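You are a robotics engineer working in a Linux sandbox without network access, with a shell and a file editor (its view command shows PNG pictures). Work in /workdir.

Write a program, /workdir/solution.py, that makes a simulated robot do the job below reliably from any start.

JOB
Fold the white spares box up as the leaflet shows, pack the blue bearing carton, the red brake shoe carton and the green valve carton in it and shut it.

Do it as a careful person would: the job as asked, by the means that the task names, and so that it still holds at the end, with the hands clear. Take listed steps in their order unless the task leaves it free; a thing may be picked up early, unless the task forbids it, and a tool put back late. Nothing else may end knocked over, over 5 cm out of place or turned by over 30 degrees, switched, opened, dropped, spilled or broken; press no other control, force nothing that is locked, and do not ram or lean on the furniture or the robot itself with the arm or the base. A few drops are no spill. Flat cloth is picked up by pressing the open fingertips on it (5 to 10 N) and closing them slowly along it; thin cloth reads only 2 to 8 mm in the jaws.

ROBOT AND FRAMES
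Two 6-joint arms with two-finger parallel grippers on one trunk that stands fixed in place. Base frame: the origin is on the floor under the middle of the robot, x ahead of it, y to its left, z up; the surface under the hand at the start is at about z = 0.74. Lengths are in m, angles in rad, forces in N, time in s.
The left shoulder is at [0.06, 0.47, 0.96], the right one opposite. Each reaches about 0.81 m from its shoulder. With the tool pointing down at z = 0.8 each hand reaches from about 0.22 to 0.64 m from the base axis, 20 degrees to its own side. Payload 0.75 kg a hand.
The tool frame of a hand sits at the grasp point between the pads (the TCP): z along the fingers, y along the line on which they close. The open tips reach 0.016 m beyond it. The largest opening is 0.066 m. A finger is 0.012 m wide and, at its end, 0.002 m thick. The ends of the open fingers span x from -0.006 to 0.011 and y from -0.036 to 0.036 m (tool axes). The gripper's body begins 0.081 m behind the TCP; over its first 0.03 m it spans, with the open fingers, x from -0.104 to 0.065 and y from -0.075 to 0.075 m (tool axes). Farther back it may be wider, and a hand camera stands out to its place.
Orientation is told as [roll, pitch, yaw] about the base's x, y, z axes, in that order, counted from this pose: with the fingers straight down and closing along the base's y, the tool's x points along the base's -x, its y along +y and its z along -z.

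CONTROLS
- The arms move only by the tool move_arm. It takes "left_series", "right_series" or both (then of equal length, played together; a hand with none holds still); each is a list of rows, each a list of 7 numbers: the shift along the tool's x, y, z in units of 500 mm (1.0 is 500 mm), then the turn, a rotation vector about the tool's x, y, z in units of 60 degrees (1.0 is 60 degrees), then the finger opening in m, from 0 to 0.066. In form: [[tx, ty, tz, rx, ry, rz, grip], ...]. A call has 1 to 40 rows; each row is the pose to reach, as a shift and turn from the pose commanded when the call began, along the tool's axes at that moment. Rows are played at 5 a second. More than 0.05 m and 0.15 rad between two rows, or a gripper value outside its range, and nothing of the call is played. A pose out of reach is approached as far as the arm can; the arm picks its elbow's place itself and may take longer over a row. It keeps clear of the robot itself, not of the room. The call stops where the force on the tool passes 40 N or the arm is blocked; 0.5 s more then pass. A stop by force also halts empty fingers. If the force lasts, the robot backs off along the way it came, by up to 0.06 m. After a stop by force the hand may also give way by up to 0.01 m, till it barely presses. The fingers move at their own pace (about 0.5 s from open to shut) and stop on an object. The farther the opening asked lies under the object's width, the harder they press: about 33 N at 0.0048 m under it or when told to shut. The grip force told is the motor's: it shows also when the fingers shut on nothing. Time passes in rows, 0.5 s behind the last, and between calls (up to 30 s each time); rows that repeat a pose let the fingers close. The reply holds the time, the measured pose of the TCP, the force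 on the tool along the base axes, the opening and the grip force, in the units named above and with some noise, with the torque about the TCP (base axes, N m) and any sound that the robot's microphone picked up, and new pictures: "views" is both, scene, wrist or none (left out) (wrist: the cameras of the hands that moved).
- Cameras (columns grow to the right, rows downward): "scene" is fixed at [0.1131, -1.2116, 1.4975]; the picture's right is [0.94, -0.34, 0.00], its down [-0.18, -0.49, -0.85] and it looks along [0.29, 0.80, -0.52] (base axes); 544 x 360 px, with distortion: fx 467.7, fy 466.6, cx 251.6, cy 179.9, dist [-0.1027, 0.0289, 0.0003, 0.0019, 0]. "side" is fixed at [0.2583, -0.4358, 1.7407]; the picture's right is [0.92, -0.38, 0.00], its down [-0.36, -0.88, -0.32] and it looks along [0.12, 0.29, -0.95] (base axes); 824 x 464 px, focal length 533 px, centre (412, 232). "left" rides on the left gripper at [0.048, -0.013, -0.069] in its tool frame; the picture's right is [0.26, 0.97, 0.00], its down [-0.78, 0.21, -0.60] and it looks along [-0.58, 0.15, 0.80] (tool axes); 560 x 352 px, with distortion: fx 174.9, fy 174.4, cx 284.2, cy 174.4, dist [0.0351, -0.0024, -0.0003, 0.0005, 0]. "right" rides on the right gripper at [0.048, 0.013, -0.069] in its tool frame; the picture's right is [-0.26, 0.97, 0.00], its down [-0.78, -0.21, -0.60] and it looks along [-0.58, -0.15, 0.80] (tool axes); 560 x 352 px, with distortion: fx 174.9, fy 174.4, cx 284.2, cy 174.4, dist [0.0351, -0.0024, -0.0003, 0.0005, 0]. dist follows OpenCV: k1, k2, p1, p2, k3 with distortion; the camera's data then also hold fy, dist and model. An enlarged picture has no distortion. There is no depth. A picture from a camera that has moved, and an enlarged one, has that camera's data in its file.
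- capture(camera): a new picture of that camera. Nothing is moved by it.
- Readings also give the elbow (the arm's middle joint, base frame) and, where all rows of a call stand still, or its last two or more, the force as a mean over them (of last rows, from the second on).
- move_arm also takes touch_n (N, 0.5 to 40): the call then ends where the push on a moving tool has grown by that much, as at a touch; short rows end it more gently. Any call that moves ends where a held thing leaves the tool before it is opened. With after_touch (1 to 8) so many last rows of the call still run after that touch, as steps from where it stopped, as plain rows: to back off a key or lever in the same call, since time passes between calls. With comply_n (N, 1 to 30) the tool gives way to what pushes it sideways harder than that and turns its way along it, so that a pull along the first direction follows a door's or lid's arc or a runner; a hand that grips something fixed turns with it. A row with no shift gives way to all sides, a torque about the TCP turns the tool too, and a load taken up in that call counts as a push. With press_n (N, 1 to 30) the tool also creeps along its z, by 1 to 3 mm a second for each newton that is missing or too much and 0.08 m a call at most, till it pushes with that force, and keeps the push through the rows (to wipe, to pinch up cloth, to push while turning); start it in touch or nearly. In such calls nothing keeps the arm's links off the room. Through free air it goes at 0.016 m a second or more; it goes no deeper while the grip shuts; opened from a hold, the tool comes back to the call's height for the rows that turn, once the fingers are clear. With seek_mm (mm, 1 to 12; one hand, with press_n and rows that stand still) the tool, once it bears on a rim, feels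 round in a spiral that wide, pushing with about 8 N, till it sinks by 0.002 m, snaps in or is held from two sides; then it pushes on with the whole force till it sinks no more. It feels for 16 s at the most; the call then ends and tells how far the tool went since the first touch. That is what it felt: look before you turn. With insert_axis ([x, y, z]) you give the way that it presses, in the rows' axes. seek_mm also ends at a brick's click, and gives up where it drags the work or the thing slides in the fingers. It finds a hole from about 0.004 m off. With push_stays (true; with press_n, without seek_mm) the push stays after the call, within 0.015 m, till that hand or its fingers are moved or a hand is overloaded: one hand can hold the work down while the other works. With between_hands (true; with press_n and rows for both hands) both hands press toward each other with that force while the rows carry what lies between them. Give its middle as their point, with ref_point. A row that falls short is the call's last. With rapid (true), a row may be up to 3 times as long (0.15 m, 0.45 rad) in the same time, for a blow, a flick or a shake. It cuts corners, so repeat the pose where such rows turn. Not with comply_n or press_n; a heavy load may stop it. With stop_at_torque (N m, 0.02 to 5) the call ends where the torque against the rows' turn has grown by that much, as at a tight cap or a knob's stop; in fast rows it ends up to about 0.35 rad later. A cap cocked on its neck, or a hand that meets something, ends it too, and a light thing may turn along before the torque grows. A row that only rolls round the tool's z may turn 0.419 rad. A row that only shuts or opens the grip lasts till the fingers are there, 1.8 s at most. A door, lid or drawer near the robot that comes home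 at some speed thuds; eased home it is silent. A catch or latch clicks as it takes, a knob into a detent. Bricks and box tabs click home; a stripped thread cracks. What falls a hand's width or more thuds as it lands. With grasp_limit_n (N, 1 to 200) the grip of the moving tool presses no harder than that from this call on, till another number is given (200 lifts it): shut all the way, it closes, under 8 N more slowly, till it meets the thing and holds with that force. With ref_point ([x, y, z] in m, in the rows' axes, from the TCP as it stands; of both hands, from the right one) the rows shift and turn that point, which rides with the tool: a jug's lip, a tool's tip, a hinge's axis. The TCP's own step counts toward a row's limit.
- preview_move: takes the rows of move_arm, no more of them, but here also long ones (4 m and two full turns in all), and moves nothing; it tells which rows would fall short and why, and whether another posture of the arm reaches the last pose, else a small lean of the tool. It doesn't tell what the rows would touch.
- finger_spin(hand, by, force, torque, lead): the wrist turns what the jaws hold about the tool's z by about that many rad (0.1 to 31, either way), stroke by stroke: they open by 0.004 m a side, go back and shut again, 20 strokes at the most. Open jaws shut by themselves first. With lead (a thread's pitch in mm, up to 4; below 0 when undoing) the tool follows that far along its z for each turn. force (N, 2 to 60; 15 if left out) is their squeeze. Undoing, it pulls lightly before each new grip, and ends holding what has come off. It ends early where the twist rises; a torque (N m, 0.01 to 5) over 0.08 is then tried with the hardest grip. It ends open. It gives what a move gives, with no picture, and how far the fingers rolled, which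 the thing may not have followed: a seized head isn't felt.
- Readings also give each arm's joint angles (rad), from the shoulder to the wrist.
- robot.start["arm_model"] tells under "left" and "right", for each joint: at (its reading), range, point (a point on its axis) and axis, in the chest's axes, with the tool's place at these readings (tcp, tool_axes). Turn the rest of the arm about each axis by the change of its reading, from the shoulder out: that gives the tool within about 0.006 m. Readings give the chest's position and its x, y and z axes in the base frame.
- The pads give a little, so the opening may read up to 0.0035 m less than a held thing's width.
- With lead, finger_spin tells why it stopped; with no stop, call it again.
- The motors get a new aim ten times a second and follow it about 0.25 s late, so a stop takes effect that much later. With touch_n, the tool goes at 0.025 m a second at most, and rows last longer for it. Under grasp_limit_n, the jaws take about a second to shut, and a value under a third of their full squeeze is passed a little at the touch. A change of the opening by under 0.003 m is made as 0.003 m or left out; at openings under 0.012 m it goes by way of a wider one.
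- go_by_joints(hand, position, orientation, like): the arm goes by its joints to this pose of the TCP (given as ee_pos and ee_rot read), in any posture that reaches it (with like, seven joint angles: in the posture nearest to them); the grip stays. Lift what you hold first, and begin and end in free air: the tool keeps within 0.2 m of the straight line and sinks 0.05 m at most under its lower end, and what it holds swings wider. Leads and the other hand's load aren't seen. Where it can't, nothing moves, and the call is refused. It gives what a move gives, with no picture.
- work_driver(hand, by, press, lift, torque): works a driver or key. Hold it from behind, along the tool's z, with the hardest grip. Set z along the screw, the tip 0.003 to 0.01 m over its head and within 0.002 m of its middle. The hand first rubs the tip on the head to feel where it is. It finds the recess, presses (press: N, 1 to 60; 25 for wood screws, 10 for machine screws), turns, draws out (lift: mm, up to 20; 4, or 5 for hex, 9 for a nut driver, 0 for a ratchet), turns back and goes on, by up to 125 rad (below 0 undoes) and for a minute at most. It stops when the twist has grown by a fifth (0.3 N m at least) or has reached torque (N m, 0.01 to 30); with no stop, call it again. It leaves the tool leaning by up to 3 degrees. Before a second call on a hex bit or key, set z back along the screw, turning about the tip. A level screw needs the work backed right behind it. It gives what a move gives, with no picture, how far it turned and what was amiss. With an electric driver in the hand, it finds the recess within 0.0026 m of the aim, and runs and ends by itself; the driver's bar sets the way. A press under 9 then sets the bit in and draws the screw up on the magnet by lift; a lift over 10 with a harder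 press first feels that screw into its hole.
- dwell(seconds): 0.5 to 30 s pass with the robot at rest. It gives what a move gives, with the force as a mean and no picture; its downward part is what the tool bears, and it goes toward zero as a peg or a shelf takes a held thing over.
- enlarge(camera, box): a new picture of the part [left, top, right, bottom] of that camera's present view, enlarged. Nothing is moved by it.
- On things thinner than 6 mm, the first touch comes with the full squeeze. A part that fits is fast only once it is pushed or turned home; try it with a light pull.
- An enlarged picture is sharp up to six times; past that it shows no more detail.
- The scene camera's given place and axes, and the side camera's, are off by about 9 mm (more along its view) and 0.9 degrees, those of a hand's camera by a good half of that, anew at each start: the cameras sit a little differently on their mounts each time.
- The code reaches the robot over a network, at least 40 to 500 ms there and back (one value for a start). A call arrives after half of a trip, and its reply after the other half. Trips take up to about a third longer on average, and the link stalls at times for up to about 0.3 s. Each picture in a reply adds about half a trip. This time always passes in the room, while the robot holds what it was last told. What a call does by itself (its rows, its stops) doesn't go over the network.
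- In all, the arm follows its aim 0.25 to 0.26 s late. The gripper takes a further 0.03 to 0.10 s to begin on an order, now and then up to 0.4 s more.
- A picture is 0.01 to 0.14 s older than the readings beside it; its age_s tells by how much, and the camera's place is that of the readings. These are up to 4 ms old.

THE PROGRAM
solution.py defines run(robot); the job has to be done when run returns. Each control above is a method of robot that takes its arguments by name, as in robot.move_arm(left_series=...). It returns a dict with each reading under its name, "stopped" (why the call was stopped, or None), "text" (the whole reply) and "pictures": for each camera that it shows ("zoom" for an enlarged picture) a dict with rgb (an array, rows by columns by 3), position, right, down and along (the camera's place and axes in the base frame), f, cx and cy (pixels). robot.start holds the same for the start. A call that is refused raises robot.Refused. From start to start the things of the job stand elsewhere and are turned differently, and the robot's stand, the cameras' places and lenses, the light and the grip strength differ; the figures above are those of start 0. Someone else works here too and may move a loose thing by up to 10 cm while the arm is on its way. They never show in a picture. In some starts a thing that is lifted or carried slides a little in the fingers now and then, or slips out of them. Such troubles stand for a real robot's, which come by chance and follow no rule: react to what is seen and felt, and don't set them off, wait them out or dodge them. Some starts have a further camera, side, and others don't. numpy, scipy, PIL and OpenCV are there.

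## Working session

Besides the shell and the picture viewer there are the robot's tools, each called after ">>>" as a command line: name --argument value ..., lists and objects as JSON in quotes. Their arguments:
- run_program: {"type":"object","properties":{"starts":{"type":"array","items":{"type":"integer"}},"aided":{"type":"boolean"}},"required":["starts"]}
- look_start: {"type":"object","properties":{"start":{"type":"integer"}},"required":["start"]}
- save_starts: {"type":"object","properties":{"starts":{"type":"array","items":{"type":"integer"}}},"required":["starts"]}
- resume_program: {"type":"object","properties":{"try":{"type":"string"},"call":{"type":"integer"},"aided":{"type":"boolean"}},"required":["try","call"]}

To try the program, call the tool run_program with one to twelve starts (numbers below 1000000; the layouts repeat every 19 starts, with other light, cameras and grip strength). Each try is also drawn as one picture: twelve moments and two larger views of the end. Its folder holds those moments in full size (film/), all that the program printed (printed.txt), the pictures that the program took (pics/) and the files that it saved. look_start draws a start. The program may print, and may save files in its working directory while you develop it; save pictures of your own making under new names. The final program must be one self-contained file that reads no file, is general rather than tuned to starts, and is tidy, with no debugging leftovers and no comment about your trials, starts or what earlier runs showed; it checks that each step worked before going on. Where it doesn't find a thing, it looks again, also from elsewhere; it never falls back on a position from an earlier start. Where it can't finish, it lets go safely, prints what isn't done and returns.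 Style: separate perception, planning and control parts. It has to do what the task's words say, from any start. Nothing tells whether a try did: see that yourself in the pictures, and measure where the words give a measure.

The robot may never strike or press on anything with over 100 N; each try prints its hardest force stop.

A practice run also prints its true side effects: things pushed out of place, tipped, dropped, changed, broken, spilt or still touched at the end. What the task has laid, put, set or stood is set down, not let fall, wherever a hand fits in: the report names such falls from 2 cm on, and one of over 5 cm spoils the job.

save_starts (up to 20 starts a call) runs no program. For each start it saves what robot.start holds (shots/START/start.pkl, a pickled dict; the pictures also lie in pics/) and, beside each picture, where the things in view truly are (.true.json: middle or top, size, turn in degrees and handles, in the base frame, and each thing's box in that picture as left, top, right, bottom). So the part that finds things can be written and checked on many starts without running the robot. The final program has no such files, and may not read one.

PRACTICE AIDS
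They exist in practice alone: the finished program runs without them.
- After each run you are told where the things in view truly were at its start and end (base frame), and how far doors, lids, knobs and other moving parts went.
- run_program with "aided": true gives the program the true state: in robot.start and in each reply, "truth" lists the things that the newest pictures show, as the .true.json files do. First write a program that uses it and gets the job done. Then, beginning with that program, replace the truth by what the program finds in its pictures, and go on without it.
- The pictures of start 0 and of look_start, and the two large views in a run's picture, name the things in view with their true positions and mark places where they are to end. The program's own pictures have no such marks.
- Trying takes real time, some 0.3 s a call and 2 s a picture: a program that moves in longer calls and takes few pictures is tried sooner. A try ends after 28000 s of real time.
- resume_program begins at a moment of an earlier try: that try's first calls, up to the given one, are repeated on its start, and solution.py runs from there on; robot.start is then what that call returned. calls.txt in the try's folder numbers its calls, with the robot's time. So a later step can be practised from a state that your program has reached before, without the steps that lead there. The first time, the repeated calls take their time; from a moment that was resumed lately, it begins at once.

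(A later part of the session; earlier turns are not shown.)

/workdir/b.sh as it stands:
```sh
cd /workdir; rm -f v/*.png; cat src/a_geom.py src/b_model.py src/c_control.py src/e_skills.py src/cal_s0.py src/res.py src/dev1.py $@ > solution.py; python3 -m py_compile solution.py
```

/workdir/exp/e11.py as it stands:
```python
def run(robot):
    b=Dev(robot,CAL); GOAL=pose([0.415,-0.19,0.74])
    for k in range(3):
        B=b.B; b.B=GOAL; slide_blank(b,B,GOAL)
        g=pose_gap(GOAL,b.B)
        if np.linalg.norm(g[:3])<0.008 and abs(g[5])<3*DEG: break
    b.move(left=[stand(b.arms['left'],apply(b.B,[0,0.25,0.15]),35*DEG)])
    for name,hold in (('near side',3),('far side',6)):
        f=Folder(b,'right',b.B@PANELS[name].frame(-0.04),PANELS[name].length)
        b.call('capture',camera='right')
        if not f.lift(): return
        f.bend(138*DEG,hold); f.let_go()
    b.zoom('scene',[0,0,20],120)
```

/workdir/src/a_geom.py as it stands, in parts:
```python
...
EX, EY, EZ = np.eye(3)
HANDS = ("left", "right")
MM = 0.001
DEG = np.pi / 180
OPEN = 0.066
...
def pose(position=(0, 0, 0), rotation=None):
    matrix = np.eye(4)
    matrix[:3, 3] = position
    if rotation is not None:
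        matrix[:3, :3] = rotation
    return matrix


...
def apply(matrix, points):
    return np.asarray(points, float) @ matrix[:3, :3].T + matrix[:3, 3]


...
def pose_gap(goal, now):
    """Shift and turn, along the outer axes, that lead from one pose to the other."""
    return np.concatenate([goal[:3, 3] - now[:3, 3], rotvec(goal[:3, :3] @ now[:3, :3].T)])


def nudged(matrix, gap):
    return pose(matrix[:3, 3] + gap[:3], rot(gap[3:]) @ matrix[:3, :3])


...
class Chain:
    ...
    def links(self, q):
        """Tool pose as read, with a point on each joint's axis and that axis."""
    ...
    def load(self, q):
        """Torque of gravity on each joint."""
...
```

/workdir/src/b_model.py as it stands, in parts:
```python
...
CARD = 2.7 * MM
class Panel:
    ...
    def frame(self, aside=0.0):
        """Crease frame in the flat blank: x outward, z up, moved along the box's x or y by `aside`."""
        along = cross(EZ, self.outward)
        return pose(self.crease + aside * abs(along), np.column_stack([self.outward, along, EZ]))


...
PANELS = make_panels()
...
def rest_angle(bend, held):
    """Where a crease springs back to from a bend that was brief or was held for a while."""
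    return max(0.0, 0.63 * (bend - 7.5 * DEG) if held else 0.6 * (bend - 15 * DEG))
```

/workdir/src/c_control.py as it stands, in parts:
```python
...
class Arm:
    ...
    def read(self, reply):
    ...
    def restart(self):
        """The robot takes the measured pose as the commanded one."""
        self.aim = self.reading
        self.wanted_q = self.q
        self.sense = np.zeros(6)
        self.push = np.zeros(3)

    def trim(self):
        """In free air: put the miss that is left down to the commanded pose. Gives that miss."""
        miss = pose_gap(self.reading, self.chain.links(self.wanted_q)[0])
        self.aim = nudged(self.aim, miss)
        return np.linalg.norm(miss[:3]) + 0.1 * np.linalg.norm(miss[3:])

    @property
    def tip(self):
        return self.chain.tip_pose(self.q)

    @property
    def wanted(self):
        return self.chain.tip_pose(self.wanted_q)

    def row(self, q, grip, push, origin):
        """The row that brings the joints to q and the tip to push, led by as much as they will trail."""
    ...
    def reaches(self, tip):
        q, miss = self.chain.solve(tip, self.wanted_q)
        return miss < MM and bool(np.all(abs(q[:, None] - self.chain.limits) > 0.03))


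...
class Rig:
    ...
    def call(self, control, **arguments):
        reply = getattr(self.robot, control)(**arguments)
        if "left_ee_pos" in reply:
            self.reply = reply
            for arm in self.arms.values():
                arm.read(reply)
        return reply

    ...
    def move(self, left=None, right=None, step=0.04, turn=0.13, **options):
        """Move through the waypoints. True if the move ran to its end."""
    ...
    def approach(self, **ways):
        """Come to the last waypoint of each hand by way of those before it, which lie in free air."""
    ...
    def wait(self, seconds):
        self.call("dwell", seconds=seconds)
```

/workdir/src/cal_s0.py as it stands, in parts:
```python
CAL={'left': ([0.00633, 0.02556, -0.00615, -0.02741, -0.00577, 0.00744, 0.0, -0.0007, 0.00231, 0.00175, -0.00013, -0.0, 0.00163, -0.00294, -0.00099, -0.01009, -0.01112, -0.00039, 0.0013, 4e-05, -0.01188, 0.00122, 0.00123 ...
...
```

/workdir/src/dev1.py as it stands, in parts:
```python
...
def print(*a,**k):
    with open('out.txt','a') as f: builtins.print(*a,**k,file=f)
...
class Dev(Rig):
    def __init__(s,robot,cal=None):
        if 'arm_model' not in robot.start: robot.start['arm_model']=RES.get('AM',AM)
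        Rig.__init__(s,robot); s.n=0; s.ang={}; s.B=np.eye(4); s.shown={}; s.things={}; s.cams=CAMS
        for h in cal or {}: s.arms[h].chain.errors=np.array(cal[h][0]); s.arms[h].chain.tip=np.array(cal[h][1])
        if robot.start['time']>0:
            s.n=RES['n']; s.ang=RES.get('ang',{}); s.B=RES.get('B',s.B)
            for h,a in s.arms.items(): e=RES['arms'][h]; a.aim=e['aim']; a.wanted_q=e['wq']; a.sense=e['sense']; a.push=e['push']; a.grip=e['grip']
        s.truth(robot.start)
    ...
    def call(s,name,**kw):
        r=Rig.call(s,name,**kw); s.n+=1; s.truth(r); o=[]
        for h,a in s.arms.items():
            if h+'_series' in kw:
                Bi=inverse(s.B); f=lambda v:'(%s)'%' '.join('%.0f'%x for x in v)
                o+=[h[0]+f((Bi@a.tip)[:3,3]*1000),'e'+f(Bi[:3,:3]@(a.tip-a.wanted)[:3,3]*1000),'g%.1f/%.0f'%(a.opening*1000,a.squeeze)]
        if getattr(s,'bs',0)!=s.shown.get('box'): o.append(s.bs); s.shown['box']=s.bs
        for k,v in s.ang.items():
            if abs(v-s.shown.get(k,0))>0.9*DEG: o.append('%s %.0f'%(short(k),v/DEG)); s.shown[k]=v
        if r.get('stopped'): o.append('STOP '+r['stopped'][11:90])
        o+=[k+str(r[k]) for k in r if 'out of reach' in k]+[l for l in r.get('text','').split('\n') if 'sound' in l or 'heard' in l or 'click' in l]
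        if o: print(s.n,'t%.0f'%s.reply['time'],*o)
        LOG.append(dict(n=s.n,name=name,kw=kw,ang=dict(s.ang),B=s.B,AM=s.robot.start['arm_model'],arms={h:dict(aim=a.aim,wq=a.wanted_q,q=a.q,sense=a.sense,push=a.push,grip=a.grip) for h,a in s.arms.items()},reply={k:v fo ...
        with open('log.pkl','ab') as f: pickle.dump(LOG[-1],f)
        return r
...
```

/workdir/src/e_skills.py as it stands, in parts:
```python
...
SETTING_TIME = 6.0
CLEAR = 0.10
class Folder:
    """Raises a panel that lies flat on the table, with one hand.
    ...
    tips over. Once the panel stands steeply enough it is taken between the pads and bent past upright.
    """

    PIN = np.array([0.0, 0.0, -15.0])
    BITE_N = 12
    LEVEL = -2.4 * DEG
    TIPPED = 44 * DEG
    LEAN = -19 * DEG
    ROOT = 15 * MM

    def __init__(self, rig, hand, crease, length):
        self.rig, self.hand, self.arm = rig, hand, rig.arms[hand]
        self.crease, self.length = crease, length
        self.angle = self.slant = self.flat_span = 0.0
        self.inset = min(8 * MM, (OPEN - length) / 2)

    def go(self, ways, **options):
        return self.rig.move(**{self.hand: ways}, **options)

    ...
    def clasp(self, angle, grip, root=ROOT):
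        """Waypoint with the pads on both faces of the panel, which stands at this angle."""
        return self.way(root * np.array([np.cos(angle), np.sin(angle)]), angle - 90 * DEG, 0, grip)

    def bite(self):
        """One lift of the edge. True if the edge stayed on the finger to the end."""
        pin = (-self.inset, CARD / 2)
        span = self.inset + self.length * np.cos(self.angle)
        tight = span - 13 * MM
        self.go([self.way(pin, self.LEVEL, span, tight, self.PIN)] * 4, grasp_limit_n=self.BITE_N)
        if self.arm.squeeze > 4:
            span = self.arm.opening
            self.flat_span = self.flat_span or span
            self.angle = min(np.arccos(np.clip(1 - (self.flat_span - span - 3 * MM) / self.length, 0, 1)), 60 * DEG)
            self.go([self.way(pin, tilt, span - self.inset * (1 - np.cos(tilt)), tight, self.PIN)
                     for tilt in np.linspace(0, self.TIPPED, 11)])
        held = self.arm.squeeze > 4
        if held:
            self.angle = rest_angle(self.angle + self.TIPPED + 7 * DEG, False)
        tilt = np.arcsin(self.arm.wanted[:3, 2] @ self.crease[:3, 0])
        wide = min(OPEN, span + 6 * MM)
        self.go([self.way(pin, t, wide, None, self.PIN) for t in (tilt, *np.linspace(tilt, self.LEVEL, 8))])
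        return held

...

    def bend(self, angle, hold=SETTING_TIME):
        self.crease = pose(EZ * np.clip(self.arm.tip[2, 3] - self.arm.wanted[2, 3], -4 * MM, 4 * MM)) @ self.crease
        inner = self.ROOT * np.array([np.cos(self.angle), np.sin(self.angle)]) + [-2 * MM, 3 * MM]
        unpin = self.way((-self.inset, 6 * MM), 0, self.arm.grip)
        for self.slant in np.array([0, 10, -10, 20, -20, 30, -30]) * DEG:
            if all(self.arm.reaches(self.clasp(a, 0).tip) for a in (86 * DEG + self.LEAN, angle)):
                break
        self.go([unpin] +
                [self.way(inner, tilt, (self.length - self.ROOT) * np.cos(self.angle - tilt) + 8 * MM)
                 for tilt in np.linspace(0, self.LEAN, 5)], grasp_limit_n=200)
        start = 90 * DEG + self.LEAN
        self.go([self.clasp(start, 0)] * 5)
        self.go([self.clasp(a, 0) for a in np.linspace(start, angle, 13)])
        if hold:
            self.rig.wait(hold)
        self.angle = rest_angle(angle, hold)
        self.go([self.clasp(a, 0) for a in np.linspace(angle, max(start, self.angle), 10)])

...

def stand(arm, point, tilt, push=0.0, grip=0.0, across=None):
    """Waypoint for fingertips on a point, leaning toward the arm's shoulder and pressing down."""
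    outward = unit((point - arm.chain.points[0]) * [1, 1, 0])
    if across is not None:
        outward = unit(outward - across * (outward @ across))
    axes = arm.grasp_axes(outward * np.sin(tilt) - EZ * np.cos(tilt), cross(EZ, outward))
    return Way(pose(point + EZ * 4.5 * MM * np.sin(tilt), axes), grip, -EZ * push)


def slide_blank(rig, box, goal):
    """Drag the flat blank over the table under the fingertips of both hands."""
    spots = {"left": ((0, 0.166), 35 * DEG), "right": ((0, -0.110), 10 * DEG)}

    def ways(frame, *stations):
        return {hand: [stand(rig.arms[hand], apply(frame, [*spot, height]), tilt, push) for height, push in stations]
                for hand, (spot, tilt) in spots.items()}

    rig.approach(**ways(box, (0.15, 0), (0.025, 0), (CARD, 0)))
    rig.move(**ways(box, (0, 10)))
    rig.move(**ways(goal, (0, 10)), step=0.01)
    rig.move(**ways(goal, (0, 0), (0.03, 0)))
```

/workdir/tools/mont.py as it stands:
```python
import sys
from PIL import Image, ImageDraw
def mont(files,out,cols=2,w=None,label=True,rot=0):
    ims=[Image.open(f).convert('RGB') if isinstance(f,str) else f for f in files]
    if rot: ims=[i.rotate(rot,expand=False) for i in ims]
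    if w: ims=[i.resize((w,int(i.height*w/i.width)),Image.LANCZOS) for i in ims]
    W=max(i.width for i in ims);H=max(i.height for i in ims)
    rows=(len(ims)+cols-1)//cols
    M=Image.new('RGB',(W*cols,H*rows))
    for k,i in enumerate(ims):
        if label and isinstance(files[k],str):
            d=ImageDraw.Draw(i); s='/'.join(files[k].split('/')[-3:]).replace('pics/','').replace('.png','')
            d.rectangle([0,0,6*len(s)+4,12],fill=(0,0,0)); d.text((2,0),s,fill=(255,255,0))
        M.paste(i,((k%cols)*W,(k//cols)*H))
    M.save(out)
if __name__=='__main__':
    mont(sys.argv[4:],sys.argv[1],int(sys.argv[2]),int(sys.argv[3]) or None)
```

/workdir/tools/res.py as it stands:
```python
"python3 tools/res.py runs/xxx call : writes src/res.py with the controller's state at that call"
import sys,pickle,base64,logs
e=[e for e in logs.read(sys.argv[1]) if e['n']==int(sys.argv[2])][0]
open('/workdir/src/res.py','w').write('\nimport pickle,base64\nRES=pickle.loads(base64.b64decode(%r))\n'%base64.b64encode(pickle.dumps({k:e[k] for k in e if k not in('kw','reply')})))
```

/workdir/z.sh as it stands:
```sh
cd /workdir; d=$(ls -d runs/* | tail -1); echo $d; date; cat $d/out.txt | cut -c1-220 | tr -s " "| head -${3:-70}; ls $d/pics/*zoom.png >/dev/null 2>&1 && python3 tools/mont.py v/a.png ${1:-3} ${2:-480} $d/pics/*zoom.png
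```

View /workdir/start0/pics/000_side.png

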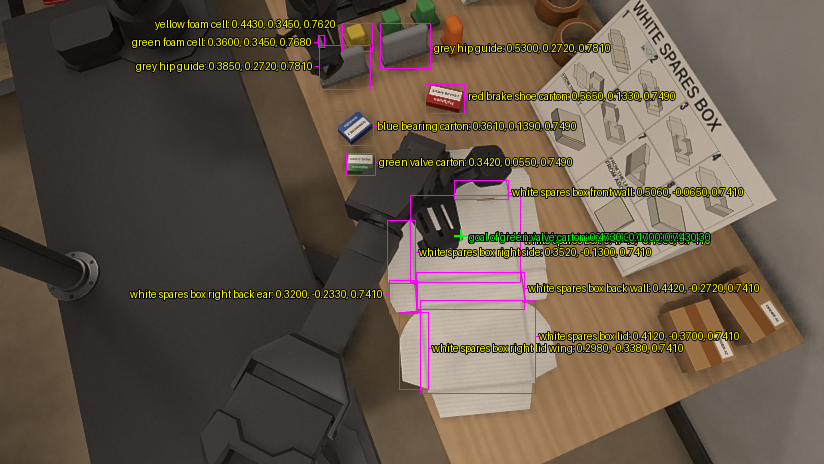

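```bash
cd /workdir && cat start0/pics/000_side.true.json 2>/dev/null | head -c 200; python3 -c "
import json
T=json.load(open('shots/0/pics/000_side.true.json'))
for t in T['things']: print(t)
"; sh z.sh 3 480 80
```

```text
{'name': 'white spares box', 'centre': [0.474, -0.168, 0.741], 'size': [0.203, 0.163, 0.003], 'yaw': 163.0, 'tilt': 0, 'foot_top_z': [0.74, 0.743], 'box': [410, 195, 520, 282]}
{'name': 'blue bearing carton', 'centre': [0.361, 0.139, 0.749], 'size': [0.06, 0.045, 0.018], 'yaw': 21.0, 'tilt': 0, 'foot_top_z': [0.74, 0.758], 'box': [337, 111, 373, 145]}
{'name': 'white spares box inside', 'top': [0.473, -0.17, 0.743], 'size': [0.176, 0.126], 'yaw': 163.0}
{'name': 'red brake shoe carton', 'centre': [0.565, 0.133, 0.749], 'size': [0.075, 0.045, 0.018], 'yaw': 143.0, 'tilt': 0, 'foot_top_z': [0.74, 0.758], 'box': [425, 84, 464, 113]}
{'name': 'green valve carton', 'centre': [0.342, 0.055, 0.749], 'size': [0.055, 0.04, 0.018], 'yaw': 156.0, 'tilt': 0, 'foot_top_z': [0.74, 0.758], 'box': [346, 153, 375, 175]}
{'name': 'grey hip guide', 'centre': [0.385, 0.272, 0.781], 'size': [0.024, 0.11, 0.082], 'yaw': -90.0, 'tilt': 0, 'foot_top_z': [0.74, 0.822], 'box': [319, 45, 370, 89]}
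{'name': 'white spares box right back ear', 'centre': [0.32, -0.233, 0.741], 'handles': [[0.317, -0.256, 0.741]], 'moves': 'turns', 'axis': [-0.96, 0.3, 0.0], 'pivot': [0.328, -0.205, 0.741], 'now': 0.0, 'shut_open': [90.0, 0.0], 'box': [389, 280, 417, 313]}
{'name': 'white spares box right side', 'centre': [0.352, -0.13, 0.741], 'moves': 'turns', 'axis': [0.3, 0.96, 0.0], 'pivot': [0.377, -0.138, 0.741], 'now': 0.0, 'shut_open': [90.0, 0.0], 'box': [387, 220, 415, 283]}
{'name': 'white spares box back wall', 'centre': [0.442, -0.272, 0.741], 'moves': 'turns', 'axis': [-0.96, 0.3, 0.0], 'pivot': [0.45, -0.246, 0.741], 'now': -0.0, 'shut_open': [90.0, 0.0], 'box': [416, 272, 524, 309]}
{'name': 'white spares box right lid wing', 'centre': [0.298, -0.338, 0.741], 'handles': [[0.279, -0.346, 0.741]], 'moves': 'turns', 'axis': [0.3, 0.96, 0.0], 'pivot': [0.319, -0.341, 0.741], 'now': 0.0, 'shut_open': [90.0, 0.0], 'box': [399, 312, 428, 389]}
{'name': 'white spares box right front ear', 'centre': [0.383, -0.028, 0.741], 'handles': [[0.394, -0.007, 0.741]], 'moves': 'turns', 'axis': [0.96, -0.3, 0.0], 'pivot': [0.374, -0.055, 0.741], 'now': -0.0, 'shut_open': [90.0, 0.0]}
{'name': 'white spares box lid', 'centre': [0.412, -0.37, 0.741], 'moves': 'turns', 'axis': [-0.96, 0.3, 0.0], 'pivot': [0.434, -0.297, 0.741], 'now': 0.0, 'shut_open': [90.0, 0.0], 'box': [420, 300, 535, 393]}
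{'name': 'green foam cell', 'centre': [0.36, 0.345, 0.768], 'size': [0.052, 0.052, 0.056], 'yaw': -88.0, 'tilt': 0, 'foot_top_z': [0.74, 0.796], 'box': [318, 35, 324, 47]}
{'name': 'white spares box front wall', 'centre': [0.506, -0.065, 0.741], 'moves': 'turns', 'axis': [0.96, -0.3, 0.0], 'pivot': [0.498, -0.09, 0.741], 'now': -0.0, 'shut_open': [90.0, 0.0], 'box': [454, 180, 508, 199]}
{'name': 'grey hip guide', 'centre': [0.53, 0.272, 0.781], 'size': [0.024, 0.11, 0.082], 'yaw': -90.0, 'tilt': 0, 'foot_top_z': [0.74, 0.822], 'box': [380, 23, 430, 68]}
{'name': 'yellow foam cell', 'centre': [0.443, 0.345, 0.762], 'size': [0.052, 0.052, 0.044], 'yaw': -88.0, 'tilt': 0, 'foot_top_z': [0.74, 0.784], 'box': [342, 23, 372, 51]}
runs/024_start0
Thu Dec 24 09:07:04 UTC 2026
1 t3 l(-0 166 27) e(-0 0 -1) g0.0/26 r(-2 -111 25) e(-2 -1 -1) g0.0/26 box 0.474 -0.168 -17.1
2 t5 l(1 167 6) e(1 1 0) g0.0/26 r(-2 -112 2) e(-2 -2 -2) g0.0/26
3 t6 l(2 167 3) e(2 1 1) g0.0/26 r(-1 -112 1) e(-1 -2 0) g0.0/25
4 t10 l(-27 168 5) e(22 25 2) g0.0/26 r(-7 -129 2) e(-1 0 1) g0.0/26 box 0.441 -0.173 -9.2
5 t11 l(-50 142 31) e(-2 -2 -2) g0.0/26 r(-3 -127 33) e(3 2 2) g0.0/26 box 0.441 -0.174 -8.7
6 t14 l(-0 167 27) e(-0 1 -1) g0.0/25 r(-3 -110 28) e(-3 -0 3) g0.0/26 box 0.441 -0.174 -8.8
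7 t15 l(1 165 5) e(1 -1 0) g0.0/26 r(-4 -111 2) e(-3 -0 -2) g0.0/26 box 0.441 -0.174 -8.5
8 t17 l(-0 164 4) e(1 -1 1) g0.0/25 r(-3 -111 1) e(-3 0 1) g0.0/26 box 0.442 -0.173 -8.8
9 t19 l(-12 168 4) e(15 15 2) g0.0/26 r(-4 -116 2) e(-1 5 1) g0.0/26 box 0.429 -0.179 -4.9
10 t21 l(-27 153 32) e(-1 -2 -1) g0.0/26 r(0 -118 30) e(4 3 -1) g0.0/25 box 0.429 -0.180 -4.6
11 t24 l(-2 165 28) e(-2 -1 0) g0.0/26 r(4 -109 23) e(4 1 -2) g0.0/26
12 t25 l(2 165 6) e(2 -1 1) g0.0/26 r(-1 -110 4) e(-1 0 1) g0.0/26
13 t27 l(2 165 4) e(2 -1 1) g0.0/26 r(-2 -111 2) e(-2 -1 1) g0.0/26
14 t28 l(-3 168 4) e(12 11 2) g0.0/26 r(-3 -114 2) e(-4 5 1) g0.0/26 box 0.421 -0.182 -3.2
15 t30 l(-15 158 31) e(0 0 -1) g0.0/26 r(2 -116 31) e(2 1 1) g0.0/26 box 0.421 -0.183 -3.2
16 t32 l(5 251 154) e(4 0 1) g0.0/26 box 0.421 -0.183 -2.9
18 t35 r(-125 -42 29) e(2 -2 4) g66.1/0 box 0.421 -0.183 -3.0
19 t37 r(-127 -41 23) e(0 -0 -1) g66.1/0
20 t38 r(-128 -40 2) e(-1 1 -1) g66.1/0
21 t40 r(-128 -41 -1) e(-1 -0 -2) g66.1/0
22 t42 r(-124 -40 -0) e(-0 -0 -2) g57.1/9 box 0.421 -0.183 -2.8
23 t45 r(-112 -40 17) e(2 1 -5) g42.8/0 box 0.421 -0.182 -3.0 ns 11
24 t48 r(-128 -40 -0) e(-1 1 -2) g63.3/1 box 0.422 -0.182 -2.7
25 t50 r(-124 -40 -0) e(-2 -0 -2) g55.4/10 box 0.419 -0.183 -2.5
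26 t53 r(-116 -41 20) e(-1 2 -1) g51.5/10 box 0.423 -0.181 -3.3 ns 61
27 t55 r(-128 -40 -0) e(-1 3 -2) g61.3/1 box 0.424 -0.181 -3.5 ns 27
28 t57 r(-121 -40 -0) e(1 2 -2) g46.5/9 box 0.421 -0.182 -3.3
29 t61 r(-114 -39 16) e(-2 5 -2) g39.8/0 box 0.424 -0.181 -3.7 ns 81
30 t64 r(-126 -39 0) e(-3 3 -2) g52.9/1 box 0.424 -0.183 -3.5 ns 42
31 t66 r(-119 -38 0) e(-1 0 -1) g39.2/1 box 0.419 -0.185 -3.1
32 t68 r(-126 -39 -0) e(-1 0 -2) g57.4/1 box 0.424 -0.185 -3.5
33 t70 r(-118 -38 0) e(2 -0 -2) g40.3/0 box 0.421 -0.185 -3.1
34 t73 r(-126 -39 -0) e(0 0 -2) g57.4/2 box 0.425 -0.185 -3.5
35 t75 r(-118 -39 0) e(2 -0 -1) g40.9/2 box 0.422 -0.185 -3.3
36 t78 r(-126 -38 -0) e(0 -0 -2) g57.4/2 box 0.425 -0.185 -3.1
```

```bash
cd /workdir && python3 - <<'E'
import re
s=open('src/e_skills.py').read()
a=s.index('    def bite(self):'); b=s.index('    def bend(self')
s=s[:a]+'''    def nip(self):
        """Close on the panel's edge. Gives the opening, or None if the panel stands steeply enough to give way."""
        span = self.span
        while span > self.inset + self.length * np.cos(self.STEEP):
            self.go([self.way(self.pin, self.LEVEL, span - 2 * MM, span - 9 * MM, self.PIN)] * 3, grasp_limit_n=self.BITE_N)
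            if self.arm.squeeze > 6:
                return self.arm.opening
            span -= 7 * MM
        return None

    def bite(self):
        """Tip the hand over with the edge on its outer finger, and come back."""
        self.go([self.way(self.pin, tilt, self.span - self.inset * (1 - np.cos(tilt)), self.span - 13 * MM, self.PIN)
                 for tilt in np.linspace(0, self.TIPPED, 11)])
        tilt = np.arcsin(self.arm.wanted[:3, 2] @ self.crease[:3, 0])
        wide = min(OPEN, self.span + 6 * MM)
        self.go([self.way(self.pin, t, wide, None, self.PIN) for t in (tilt, *np.linspace(tilt, self.LEVEL, 8))])

    def lift(self):
        wide = min(OPEN, self.length + 2 * self.inset)
        self.rig.approach(**{self.hand: [self.way((-self.inset, height), self.LEVEL, wide)
                                         for height in (CLEAR, 25 * MM, 3 * MM)]})
        self.go([self.way(self.pin, self.LEVEL, wide, None, self.PIN)])
        for bites in range(6):
            span = self.nip()
            if span is None:
                self.angle = self.STEEP
                return bites > 1
            self.span = span
            self.bite()
        return False

'''+s[b:]
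s=s.replace("    ROOT = 15 * MM\n","    STEEP = 42 * DEG\n    ROOT = 15 * MM\n")
s=s.replace('''        self.angle = self.slant = self.flat_span = 0.0
        self.inset = min(8 * MM, (OPEN - length) / 2)
''','''        self.angle = self.slant = 0.0
        self.inset = min(8 * MM, (OPEN - length) / 2)
        self.pin, self.span = (-self.inset, CARD / 2), self.inset + length
''')
s=s.replace('''    rig.move(**ways(goal, (0, 10)), step=0.01)
''','''    first, last = ways(box, (0, 10)), ways(goal, (0, 10))
    for hand in HANDS:
        travel = (last[hand][0].tip - first[hand][0].tip)[:3, 3]
        for way in first[hand] + last[hand]:
            way.push += 3.0 * travel / max(np.linalg.norm(travel), 5 * MM)
    rig.move(**{hand: first[hand] + last[hand] for hand in HANDS}, step=0.01)
''')
open('src/e_skills.py','w').write(s)
E
sh b.sh exp/e11.py && python3 tools/mock.py 0
```

```text
mock ok 124.40000000000002
```

>>> run_program --starts '[0]' --aided true

```text
start 0: the program ran to its end; ended at 104 s after 50 calls; force stops 0; side effects: none; picture: runs/025_start0/film.png
truly, at the start (base frame, m): white spares box middle [0.474, -0.168, 0.741], turned 163.0 degrees; blue bearing carton middle [0.361, 0.139, 0.749], turned 21.0 degrees; white spares box inside top [0.473, -0.17, 0.743], turned 163.0 degrees; red brake shoe carton middle [0.565, 0.133, 0.749], turned 143.0 degrees; green valve carton middle [0.342, 0.055, 0.749], turned 156.0 degrees; grey hip guide middle [0.385, 0.272, 0.781], turned -90.0 degrees; white spares box right back ear middle [0.32, -0.233, 0.741], turned to 0.0 degrees (shut 90.0, open 0.0); white spares box right side middle [0.352, -0.13, 0.741], turned to 0.0 degrees (shut 90.0, open 0.0); white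 spares box back wall middle [0.442, -0.272, 0.741], turned to -0.0 degrees (shut 90.0, open 0.0); white spares box right lid wing middle [0.298, -0.338, 0.741], turned to 0.0 degrees (shut 90.0, open 0.0); white spares box right front ear middle [0.383, -0.028, 0.741], turned to -0.0 degrees (shut 90.0, open 0.0); white spares box lid middle [0.412, -0.37, 0.741], turned to 0.0 degrees (shut 90.0, open 0.0); green foam cell middle [0.36, 0.345, 0.768], turned -88.0 degrees; white spares box front wall middle [0.506, -0.065, 0.741], turned to -0.0 degrees (shut 90.0, open 0.0); grey hip guide middle [0.53, 0.272, 0.781], turned -90.0 degrees; yellow foam cell middle [0.443, 0.345, 0.762], turned -88.0 degrees
truly, at the end (base frame, m): white spares box middle [0.417, -0.185, 0.742], turned 178.0 degrees; blue bearing carton middle [0.361, 0.139, 0.749], turned 21.0 degrees; white spares box inside top [0.417, -0.186, 0.743], turned 178.0 degrees; red brake shoe carton middle [0.565, 0.133, 0.749], turned 143.0 degrees; green valve carton middle [0.342, 0.055, 0.749], turned 156.0 degrees; white spares box left side middle [0.545, -0.19, 0.742], turned to -0.1 degrees (shut 90.0, open 0.0); white spares box left back ear middle [0.541, -0.297, 0.742], turned to 0.1 degrees (shut 90.0, open 0.0); white spares box back wall middle [0.413, -0.293, 0.742], turned to 0.0 degrees (shut 90.0, open 0.0); white spares box left front ear middle [0.549, -0.082, 0.742], turned to 0.6 degrees (shut 90.0, open 0.0); white spares box left lid wing middle [0.526, -0.404, 0.742], turned to 0.2 degrees (shut 90.0, open 0.0); white spares box front wall middle [0.421, -0.077, 0.742], turned to 0.1 degrees (shut 90.0, open 0.0); white spares box inner wall middle [0.423, -0.017, 0.742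], turned to -0.1 degrees (shut 90.0, open 0.0); white spares box lid middle [0.409, -0.396, 0.742], turned to -0.1 degrees (shut 90.0, open 0.0); white spares box wall top middle [0.422, -0.047, 0.742], turned to -0.1 degrees (shut 90.0, open 0.0); white spares box right side middle [0.31, -0.181, 0.768], turned to 78.7 degrees (shut 90.0, open 0.0); white spares box right front ear middle [0.314, -0.073, 0.767], turned to -1.0 degrees (shut 90.0, open 0.0)
truly, parts that move: white spares box right back ear turns from 90 (shut) to 0 (open) degrees: 0 at the start, -3.9 to 0.2 on the way, -1 at the end; white spares box right side turns from 90 (shut) to 0 (open) degrees: 0 at the start, 0 to 137.3 on the way, 78.7 at the end; white spares box back wall turns from 90 (shut) to 0 (open) degrees: -0 at the start, -0 to 0.2 on the way, 0 at the end; white spares box right lid wing turns from 90 (shut) to 0 (open) degrees: 0 at the start, 0 to 0.2 on the way, 0.2 at the end; white spares box right front ear turns from 90 (shut) to 0 (open) degrees: -0 at the start, -3.8 to 0.5 on the way, -1 at the end; white spares box lid turns from 90 (shut) to 0 (open) degrees: 0 at the start, -0.2 to 0.1 on the way, -0.1 at the end; white spares box front wall turns from 90 (shut) to 0 (open) degrees: -0 at the start, -0 to 0.4 on the way, 0.1 at the end; white spares box inner wall turns from 90 (shut) to 0 (open) degrees: -0 at the start, -0.1 to 0.1 on the way, -0.1 at the end
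```

```bash
cd /workdir && sh z.sh 1 600 90
```

```text
runs/025_start0
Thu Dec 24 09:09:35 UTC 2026
1 t3 l(-0 166 27) e(-0 0 -1) g0.0/26 r(-2 -111 25) e(-2 -1 -1) g0.0/26 box 0.474 -0.168 -17.1
2 t5 l(1 166 5) e(1 0 -0) g0.0/26 r(-2 -113 2) e(-2 -3 -2) g0.0/26
3 t6 l(0 167 3) e(2 1 1) g0.0/26 r(-1 -112 1) e(-1 -2 0) g0.0/25 box 0.475 -0.168 -17.4
4 t10 l(-28 165 5) e(11 13 2) g0.0/26 r(-6 -124 2) e(-4 -3 1) g0.0/25 box 0.433 -0.180 -7.8
5 t12 l(-42 149 31) e(-3 -3 -2) g0.0/26 r(-0 -120 33) e(3 1 2) g0.0/26 box 0.434 -0.180 -7.6
6 t14 l(-0 167 27) e(0 1 -1) g0.0/25 r(-2 -110 29) e(-2 0 3) g0.0/26 box 0.434 -0.180 -7.7
7 t16 l(0 165 6) e(1 -1 1) g0.0/26 r(-2 -110 2) e(-2 1 -1) g0.0/26
8 t17 l(1 164 4) e(1 -2 1) g0.0/25 r(-1 -109 1) e(-1 1 1) g0.0/26
9 t19 l(-16 167 4) e(2 4 2) g0.0/25 r(-1 -111 2) e(-0 1 1) g0.0/26 box 0.423 -0.187 -3.5
10 t21 l(-20 160 32) e(-2 -2 -1) g0.0/26 r(3 -110 29) e(4 3 -2) g0.0/25
11 t24 l(-1 166 28) e(-1 -0 0) g0.0/26 r(3 -108 23) e(3 2 -3) g0.0/26
12 t25 l(-2 166 24) e(-2 0 -3) g0.0/26 r(-1 -110 20) e(-1 -0 -6) g0.0/26
13 t26 l(-1 168 25) e(-1 2 -2) g0.0/26 r(-3 -112 23) e(-3 -2 -3) g0.0/26
14 t28 l(3 162 12) e(3 -4 7) g0.0/26 r(3 -108 14) e(3 2 11) g0.0/25
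15 t29 l(1 165 4) e(1 -1 1) g0.0/26 r(-2 -111 4) e(-2 -1 3) g0.0/26
16 t31 l(-2 165 4) e(-0 1 2) g0.0/26 r(2 -120 3) e(-3 -7 2) g0.0/26 box 0.413 -0.187 -1.4
17 t32 l(0 162 34) e(2 -1 1) g0.0/26 r(11 -112 41) e(6 0 10) g0.0/26 box 0.413 -0.188 -1.4
18 t34 l(5 249 157) e(4 -1 4) g0.0/26
20 t38 r(-125 -41 35) e(3 -0 10) g66.1/0
21 t39 r(-128 -43 23) e(-1 -3 -2) g66.1/0
22 t41 r(-128 -40 2) e(-0 -0 -0) g66.1/0
23 t42 r(-128 -41 -0) e(-1 -1 -2) g65.5/0
24 t44 r(-124 -41 -0) e(-1 -0 -2) g57.7/10
25 t47 r(-112 -41 17) e(5 2 -5) g44.0/0 box 0.415 -0.186 -1.7
26 t50 r(-127 -41 0) e(3 2 -1) g64.1/1 box 0.417 -0.186 -1.7
27 t52 r(-124 -41 0) e(1 2 -1) g57.4/10 box 0.415 -0.186 -1.6
28 t55 r(-113 -40 18) e(5 3 -4) g44.8/0 box 0.416 -0.185 -1.7 ns 10
29 t58 r(-127 -40 0) e(2 1 -1) g63.3/0 box 0.416 -0.187 -1.7
30 t59 r(-124 -40 0) e(-0 0 -1) g56.0/10 box 0.414 -0.188 -1.7
31 t63 r(-116 -41 21) e(3 4 -1) g51.0/9 box 0.419 -0.186 -2.6 ns 60
32 t65 r(-130 -41 0) e(2 3 -1) g62.4/1 box 0.420 -0.188 -2.8 ns 27
33 t67 r(-122 -40 0) e(4 3 -1) g47.3/0 box 0.418 -0.188 -2.8
34 t68 r(-122 -40 0) e(0 2 -1) g45.4/10
35 t72 r(-115 -41 17) e(2 4 -1) g41.7/10 box 0.421 -0.187 -3.1 ns 76
36 t74 r(-125 -40 0) e(2 3 -2) g51.8/0 box 0.422 -0.189 -3.1 ns 36
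37 t77 r(-126 -39 9) e(4 3 0) g25.8/0 box 0.421 -0.189 -3.0 ns 34
38 t79 r(-108 -39 21) e(7 5 7) g2.0/33 box 0.422 -0.186 -2.6 ns 69
39 t83 r(-85 -39 15) e(10 5 6) g2.0/33 box 0.419 -0.185 -2.3 nbe -1 ns 136 nfe -1
40 t86 box 0.418 -0.185 -2.0 nbe -4 nfe -4
41 t90 r(-103 -39 22) e(5 6 7) g1.7/33 box 0.417 -0.185 -2.2 nbe -1 ns 83 nfe -1
42 t92 r(-114 -41 98) e(6 4 -0) g29.7/0 box 0.418 -0.185 -2.1 ns 79
44 t95 r(131 -38 22) e(4 3 -3) g65.8/0 box 0.418 -0.185 -2.0
45 t96 r(123 -42 10) e(-5 -2 -15) g65.8/0
46 t98 r(124 -42 18) e(-4 -2 -6) g65.8/0
47 t99 r(134 -37 21) e(6 3 18) g65.8/0
48 t101 r(126 -41 4) e(-1 -1 3) g65.8/0
49 t102 r(119 -41 2) e(-5 -2 0) g50.1/0 box 0.417 -0.185 -2.2
50 t104 r(116 -40 2) e(-5 -1 1) g43.1/0
```

```bash
cd /workdir && python3 - <<'E'
s=open('src/c_control.py').read()
a=s.index('    def trim(self):'); b=s.index('    @property\n    def tip')
s=s[:a]+'''    def trim(self):
        """In free air: average the misses since the last restart into the commanded pose. Gives the change."""
        self.trims += 1
        change = pose_gap(self.reading, self.chain.links(self.wanted_q)[0]) / self.trims
        self.aim = nudged(self.aim, change)
        self.wanted_q = self.wanted_q + (self.q - self.wanted_q) / self.trims
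        return np.linalg.norm(change[:3]) + 0.1 * np.linalg.norm(change[3:])

'''+s[b:]
s=s.replace("        self.push = np.zeros(3)\n\n","        self.push = np.zeros(3)\n        self.trims = 0\n\n")
open('src/c_control.py','w').write(s)
s=open('src/e_skills.py').read()
s=s.replace("for hand in HANDS}, step=0.01)","for hand in HANDS}, step=0.025)")
open('src/e_skills.py','w').write(s)
s=open('src/dev1.py').read()
s=s.replace("a.grip=e['grip']","a.grip=e['grip']; a.trims=e.get('trims',3)").replace("grip=a.grip)","grip=a.grip,trims=a.trims)")
open('src/dev1.py','w').write(s)
E
sh b.sh exp/e11.py && python3 tools/mock.py 0
```

```text
mock ok 123.20000000000002
```

>>> run_program --starts '[0]' --aided true

```text
start 0: the program ran to its end; ended at 140 s after 59 calls; force stops 1, the hardest at 40 N; side effects: none; picture: runs/026_start0/film.png
truly, at the start (base frame, m): white spares box middle [0.474, -0.168, 0.741], turned 163.0 degrees; blue bearing carton middle [0.361, 0.139, 0.749], turned 21.0 degrees; white spares box inside top [0.473, -0.17, 0.743], turned 163.0 degrees; red brake shoe carton middle [0.565, 0.133, 0.749], turned 143.0 degrees; green valve carton middle [0.342, 0.055, 0.749], turned 156.0 degrees; grey hip guide middle [0.385, 0.272, 0.781], turned -90.0 degrees; white spares box right back ear middle [0.32, -0.233, 0.741], turned to 0.0 degrees (shut 90.0, open 0.0); white spares box right side middle [0.352, -0.13, 0.741], turned to 0.0 degrees (shut 90.0, open 0.0); white spares box back wall middle [0.442, -0.272, 0.741], turned to -0.0 degrees (shut 90.0, open 0.0); white spares box right lid wing middle [0.298, -0.338, 0.741], turned to 0.0 degrees (shut 90.0, open 0.0); white spares box right front ear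 middle [0.383, -0.028, 0.741], turned to -0.0 degrees (shut 90.0, open 0.0); white spares box lid middle [0.412, -0.37, 0.741], turned to 0.0 degrees (shut 90.0, open 0.0); green foam cell middle [0.36, 0.345, 0.768], turned -88.0 degrees; white spares box front wall middle [0.506, -0.065, 0.741], turned to -0.0 degrees (shut 90.0, open 0.0); grey hip guide middle [0.53, 0.272, 0.781], turned -90.0 degrees; yellow foam cell middle [0.443, 0.345, 0.762], turned -88.0 degrees
truly, at the end (base frame, m): white spares box middle [0.437, -0.191, 0.741], turned 176.0 degrees; blue bearing carton middle [0.361, 0.139, 0.749], turned 21.0 degrees; white spares box inside top [0.437, -0.193, 0.743], turned 176.0 degrees; red brake shoe carton middle [0.565, 0.133, 0.749], turned 143.0 degrees; green valve carton middle [0.342, 0.055, 0.749], turned 156.0 degrees; white spares box left side middle [0.542, -0.198, 0.768], turned to 82.6 degrees (shut 90.0, open 0.0); white spares box left back ear middle [0.535, -0.305, 0.768], turned to -1.0 degrees (shut 90.0, open 0.0); white spares box back wall middle [0.43, -0.299, 0.742], turned to 0.1 degrees (shut 90.0, open 0.0); white spares box left front ear middle [0.549, -0.09, 0.768], turned to -0.9 degrees (shut 90.0, open 0.0); white spares box inner wall middle [0.447, -0.024, 0.742], turned to -0.0 degrees (shut 90.0, open 0.0); white spares box left lid wing middle [0.541, -0.413, 0.742], turned to 0.3 degrees (shut 90.0, open 0.0); white spares box wall top middle [0.445, -0.053, 0.742], turned to -0.1 degrees (shut 90.0, open 0.0); white spares box front wall middle [0.444, -0.083, 0.742], turned to 0.1 degrees (shut 90.0, open 0.0); white spares box lid middle [0.424, -0.402, 0.742], turned to -0.1 degrees (shut 90.0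, open 0.0); white spares box right front ear middle [0.317, -0.076, 0.749], turned to 0.0 degrees (shut 90.0, open 0.0); grey hip guide middle [0.385, 0.272, 0.781], turned -90.0 degrees
truly, parts that move: white spares box right back ear turns from 90 (shut) to 0 (open) degrees: 0 at the start, 0 to 1.6 on the way, 0.7 at the end; white spares box right side turns from 90 (shut) to 0 (open) degrees: 0 at the start, -1.4 to 76.2 on the way, 17.3 at the end; white spares box back wall turns from 90 (shut) to 0 (open) degrees: -0 at the start, -0.2 to 0.8 on the way, 0.1 at the end; white spares box right lid wing turns from 90 (shut) to 0 (open) degrees: 0 at the start, 0 to 0.4 on the way, 0.4 at the end; white spares box right front ear turns from 90 (shut) to 0 (open) degrees: -0 at the start, -0 to 0.1 on the way, 0 at the end; white spares box lid turns from 90 (shut) to 0 (open) degrees: 0 at the start, -0.2 to 0.2 on the way, -0.1 at the end; white spares box front wall turns from 90 (shut) to 0 (open) degrees: -0 at the start, -0 to 0.4 on the way, 0.1 at the end; white spares box inner wall turns from 90 (shut) to 0 (open) degrees: -0 at the start, -0 to 0.1 on the way, -0 at the end
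```

```bash
cd /workdir && sh z.sh 1 600 90
```

```text
runs/026_start0
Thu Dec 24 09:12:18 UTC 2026
1 t3 l(0 168 27) e(0 1 -1) g0.0/26 r(-2 -110 25) e(-2 -0 -1) g0.0/26 box 0.474 -0.168 -17.1
2 t5 l(1 165 6) e(1 -1 1) g0.0/26 r(1 -110 3) e(1 -0 -0) g0.0/26
3 t6 l(1 165 3) e(1 -1 1) g0.0/26 r(1 -110 1) e(2 0 1) g0.0/25
4 t8 l(-28 164 5) e(8 10 2) g0.0/26 r(-2 -123 2) e(-3 -4 1) g0.0/25 box 0.430 -0.182 -7.7
5 t10 l(-39 150 32) e(-3 -4 -1) g0.0/26 r(3 -119 33) e(3 0 2) g0.0/26 box 0.431 -0.182 -7.5
6 t13 l(-1 165 27) e(-1 -1 -0) g0.0/25 r(-2 -110 29) e(-2 0 3) g0.0/26
7 t14 l(-0 165 5) e(-0 -1 -1) g0.0/26 r(-2 -110 3) e(-2 0 -1) g0.0/26
8 t16 l(1 164 4) e(0 -1 1) g0.0/25 r(-1 -110 2) e(-0 1 1) g0.0/26 box 0.431 -0.181 -7.4
9 t17 l(-13 166 4) e(0 2 2) g0.0/26 r(0 -113 2) e(-2 -1 1) g0.0/26 box 0.419 -0.188 -3.2
10 t19 l(-15 162 31) e(-2 -2 -1) g0.0/26 r(4 -110 31) e(4 1 0) g0.0/25 box 0.420 -0.189 -2.8
11 t21 l(-2 250 152) e(-2 -1 -1) g0.0/26
13 t24 r(-125 -40 25) e(2 -0 0) g66.1/0
14 t26 r(-126 -40 1) e(2 -0 -2) g66.1/0
15 t28 r(-125 -42 -1) e(2 -2 -2) g66.1/0 box 0.420 -0.189 -3.0
16 t29 r(-122 -42 -0) e(0 -2 -2) g60.8/9 box 0.419 -0.189 -2.8
17 t32 r(-113 -43 22) e(3 -1 -2) g55.7/9 box 0.421 -0.188 -3.4 ns 54
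18 t35 r(-127 -42 -0) e(2 -0 -2) g65.8/1 box 0.422 -0.189 -3.4 ns 23
19 t37 r(-121 -42 -0) e(3 -1 -2) g54.0/0 box 0.420 -0.189 -3.3
20 t38 r(-121 -42 -0) e(0 -1 -2) g51.8/10
21 t42 r(-111 -43 18) e(2 -1 -2) g45.4/10 box 0.421 -0.188 -3.5 ns 76
22 t44 r(-124 -42 1) e(3 1 -0) g57.4/0 box 0.424 -0.188 -3.7 tilt 2 ns -0
23 t46 r(-126 -41 1) e(-3 1 -1) g51.8/8 box 0.424 -0.188 -3.6 nbe 2
24 t49 r(-117 -41 15) e(1 3 -5) g38.4/0 box 0.426 -0.187 -3.7 ns 13
25 t52 r(-131 -41 -0) e(2 -0 -2) g58.5/1 box 0.429 -0.190 -3.3
26 t54 r(-126 -41 -0) e(1 -1 -2) g48.4/10 box 0.428 -0.190 -3.1
27 t57 r(-119 -41 19) e(1 -0 -0) g47.9/10 box 0.429 -0.190 -3.5 ns 59
28 t60 r(-128 -41 -0) e(2 -0 -2) g54.3/1 ns 21
29 t61 r(-124 -41 -0) e(2 -1 -2) g46.5/9 box 0.428 -0.191 -3.4
30 t64 r(-117 -41 18) e(2 -1 -0) g44.8/10 box 0.429 -0.190 -3.5 ns 68
31 t66 r(-120 -42 21) e(10 0 19) g47.6/0 box 0.430 -0.190 -3.7 ns 29 STOP row 2 (right hand): the force on the tool passed its limit at 40 N (the reading
32 t68 r(-123 -42 2) e(2 -1 -0) g37.0/0 box 0.428 -0.190 -3.7 tilt 3 ns 2
33 t72 r(-127 -40 10) e(2 -1 -0) g25.2/0 box 0.425 -0.190 -2.8 ns 5
34 t74 r(-111 -39 15) e(2 1 -0) g0.0/26 box 0.426 -0.190 -3.1 ns 16
35 t77 r(-96 -39 11) e(1 -0 -0) g0.0/25
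37 t84 r(-109 -41 15) e(1 -1 -1) g0.0/25
38 t86 r(-121 -41 100) e(0 -2 -1) g30.0/0
40 t90 r(130 -40 23) e(2 -0 -2) g66.1/0 box 0.426 -0.190 -3.2
41 t91 r(124 -40 2) e(-3 0 -1) g66.1/0
42 t93 r(124 -40 -2) e(-3 -0 -3) g65.8/0
43 t94 r(123 -41 -1) e(-3 -2 -3) g62.7/9 box 0.424 -0.191 -3.5
44 t98 r(115 -40 19) e(-7 -2 -5) g50.4/0 box 0.422 -0.191 -3.9 fs 7
45 t100 r(128 -39 -2) e(-5 -2 -3) g65.2/0 box 0.422 -0.191 -4.1
46 t102 r(126 -39 -1) e(-4 -2 -3) g56.0/7 box 0.422 -0.191 -4.3
47 t105 r(122 -38 19) e(-4 -4 -3) g49.3/10 box 0.416 -0.192 -5.0 fs 54
48 t108 r(134 -37 -2) e(-4 -3 -3) g62.4/0 box 0.415 -0.192 -4.8 fs 23
49 t110 r(126 -38 -2) e(-7 -3 -3) g46.8/2 box 0.416 -0.192 -4.6
50 t112 r(125 -37 -1) e(-3 -3 -3) g45.1/10
51 t115 r(119 -36 17) e(-4 -2 -1) g43.7/10 box 0.414 -0.193 -4.5 fs 71
52 t118 r(129 -35 -2) e(-4 -2 -3) g52.9/4 fs 4
53 t121 r(130 -34 6) e(-3 2 -0) g25.8/0 box 0.416 -0.193 -3.6 fs 25
54 t122 r(118 -33 27) e(1 3 15) g3.6/33 box 0.415 -0.194 -3.3 fs 62
55 t126 r(78 -31 21) e(-1 11 13) g2.0/33 box 0.440 -0.186 -5.3 ns 17 fbe -2 ffe -2 fs 138
56 t133 fbe -9 ffe -9 fs 140
57 t137 r(103 -31 32) e(11 9 19) g2.0/33 box 0.438 -0.191 -3.5 fbe -1 ffe -1 fs 87
58 t139 r(101 -39 94) e(-3 0 -3) g30.0/0 box 0.437 -0.191 -3.5 fs 83
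```

```bash
cd /workdir && python3 - <<'E'
s=open('src/e_skills.py').read()
a=s.index('        wide = min(OPEN, self.span + 6 * MM)'); b=s.index('def stand(')
s=s[:a]+'''        self.go([self.way(self.pin, t, self.wide, None, self.PIN) for t in (tilt, *np.linspace(tilt, self.LEVEL, 8))])

    def lift(self):
        self.rig.approach(**{self.hand: [self.way((-self.inset, height), self.LEVEL, self.wide)
                                         for height in (CLEAR, 25 * MM, 3 * MM)]})
        self.go([self.way(self.pin, self.LEVEL, self.wide, None, self.PIN)])
        for bites in range(6):
            span = self.nip()
            if span is None:
                self.angle = self.STEEP
                return bites > 1
            self.span = span
            self.bite()
        return False

    def take(self):
        """From the pin, close the pads on the raised panel, which sets it nearly upright."""
        self.crease = pose(EZ * np.clip(self.arm.tip[2, 3] - self.arm.wanted[2, 3], -4 * MM, 4 * MM)) @ self.crease
        inner = self.ROOT * np.array([np.cos(self.angle), np.sin(self.angle)]) + [-2 * MM, 3 * MM]
        unpin = self.way((-self.inset, 6 * MM), 0, self.arm.grip)
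        for self.slant in np.array([0, 10, -10, 20, -20, 30, -30]) * DEG:
            if self.arm.reaches(self.clasp(86 * DEG + self.LEAN, 0).tip):
                break
        self.go([unpin] +
                [self.way(inner, tilt, (self.length - self.ROOT) * np.cos(self.angle - tilt) + 8 * MM)
                 for tilt in np.linspace(0, self.LEAN, 5)], grasp_limit_n=200)
        self.angle = 90 * DEG + self.LEAN
        self.go([self.clasp(self.angle, grip) for grip in np.repeat([3 * MM, 12 * MM, 0], 3)])

    def turn(self, angle):
        count = int(abs(angle - self.angle) / (6 * DEG)) + 2
        self.go([self.clasp(a, 0) for a in np.linspace(self.angle, angle, count)])
        self.angle = angle

    def bend(self, angle, hold=SETTING_TIME):
        self.turn(angle)
        if hold:
            self.rig.wait(hold)
        self.turn(max(90 * DEG + self.LEAN, rest_angle(angle, hold)))

    def let_go(self):
        self.go([self.clasp(self.angle, 0.03)] * 3 + [self.clasp(self.angle, 0.03, CLEAR)])


'''+s[b:]
open('src/e_skills.py','w').write(s)
E
cat > exp/e12.py <<'E'
def run(robot):
    b=Dev(robot,CAL); GOAL=pose([0.415,-0.21,0.74])
    for k in range(3):
        B=b.B; b.B=GOAL; slide_blank(b,B,GOAL)
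        g=pose_gap(GOAL,b.B)
        if np.linalg.norm(g[:3])<0.008 and abs(g[5])<3*DEG: break
    b.move(left=[stand(b.arms['left'],apply(b.B,[0,0.25,0.15]),35*DEG)])
    for name in ('near side','far side'):
        f=Folder(b,'right',b.B@PANELS[name].frame(-0.04),PANELS[name].length)
        b.call('capture',camera='right')
        if not f.lift(): return
        f.take()
        if name=='far side':
            for k in range(2):
                f.turn(120*DEG); f.turn(71*DEG)
                # push the wall outward with the inner pad
                f.turn(68*DEG); f.go([f.clasp(68*DEG,0.03)]*3)
                f.go([f.clasp(68*DEG,0.0)]*3)
        f.bend(138*DEG,4); f.let_go()
    b.call('capture',camera='side')
E
python3 - <<'E'
s=open('/workdir/exp/e12.py').read()
a=s.index("        if name=='far side'"); b=s.index("        f.bend(138")
open('/workdir/exp/e12.py','w').write(s[:a]+s[b:])
E
sh b.sh exp/e12.py && python3 tools/mock.py 0
```

```text
4 t8 l(-27 165 -10) e(-27 -1 -13) g0.0/10 r(-10 -120 -3) e(-10 -10 -4) g0.0/10
5 t10 l(-0 165 42) e(-0 -1 10) g0.0/10 r(6 -108 39) e(6 2 8) g0.0/10
6 t12 l(-0 252 159) e(-0 2 7) g0.0/10

  File "/workdir/solution.py", line 576, in run
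    if not f.lift(): return
  File "/workdir/solution.py", line 443, in lift
    self.rig.approach(**{self.hand: [self.way((-self.inset, height), self.LEVEL, self.wide)
AttributeError: 'Folder' object has no attribute 'wide'
```

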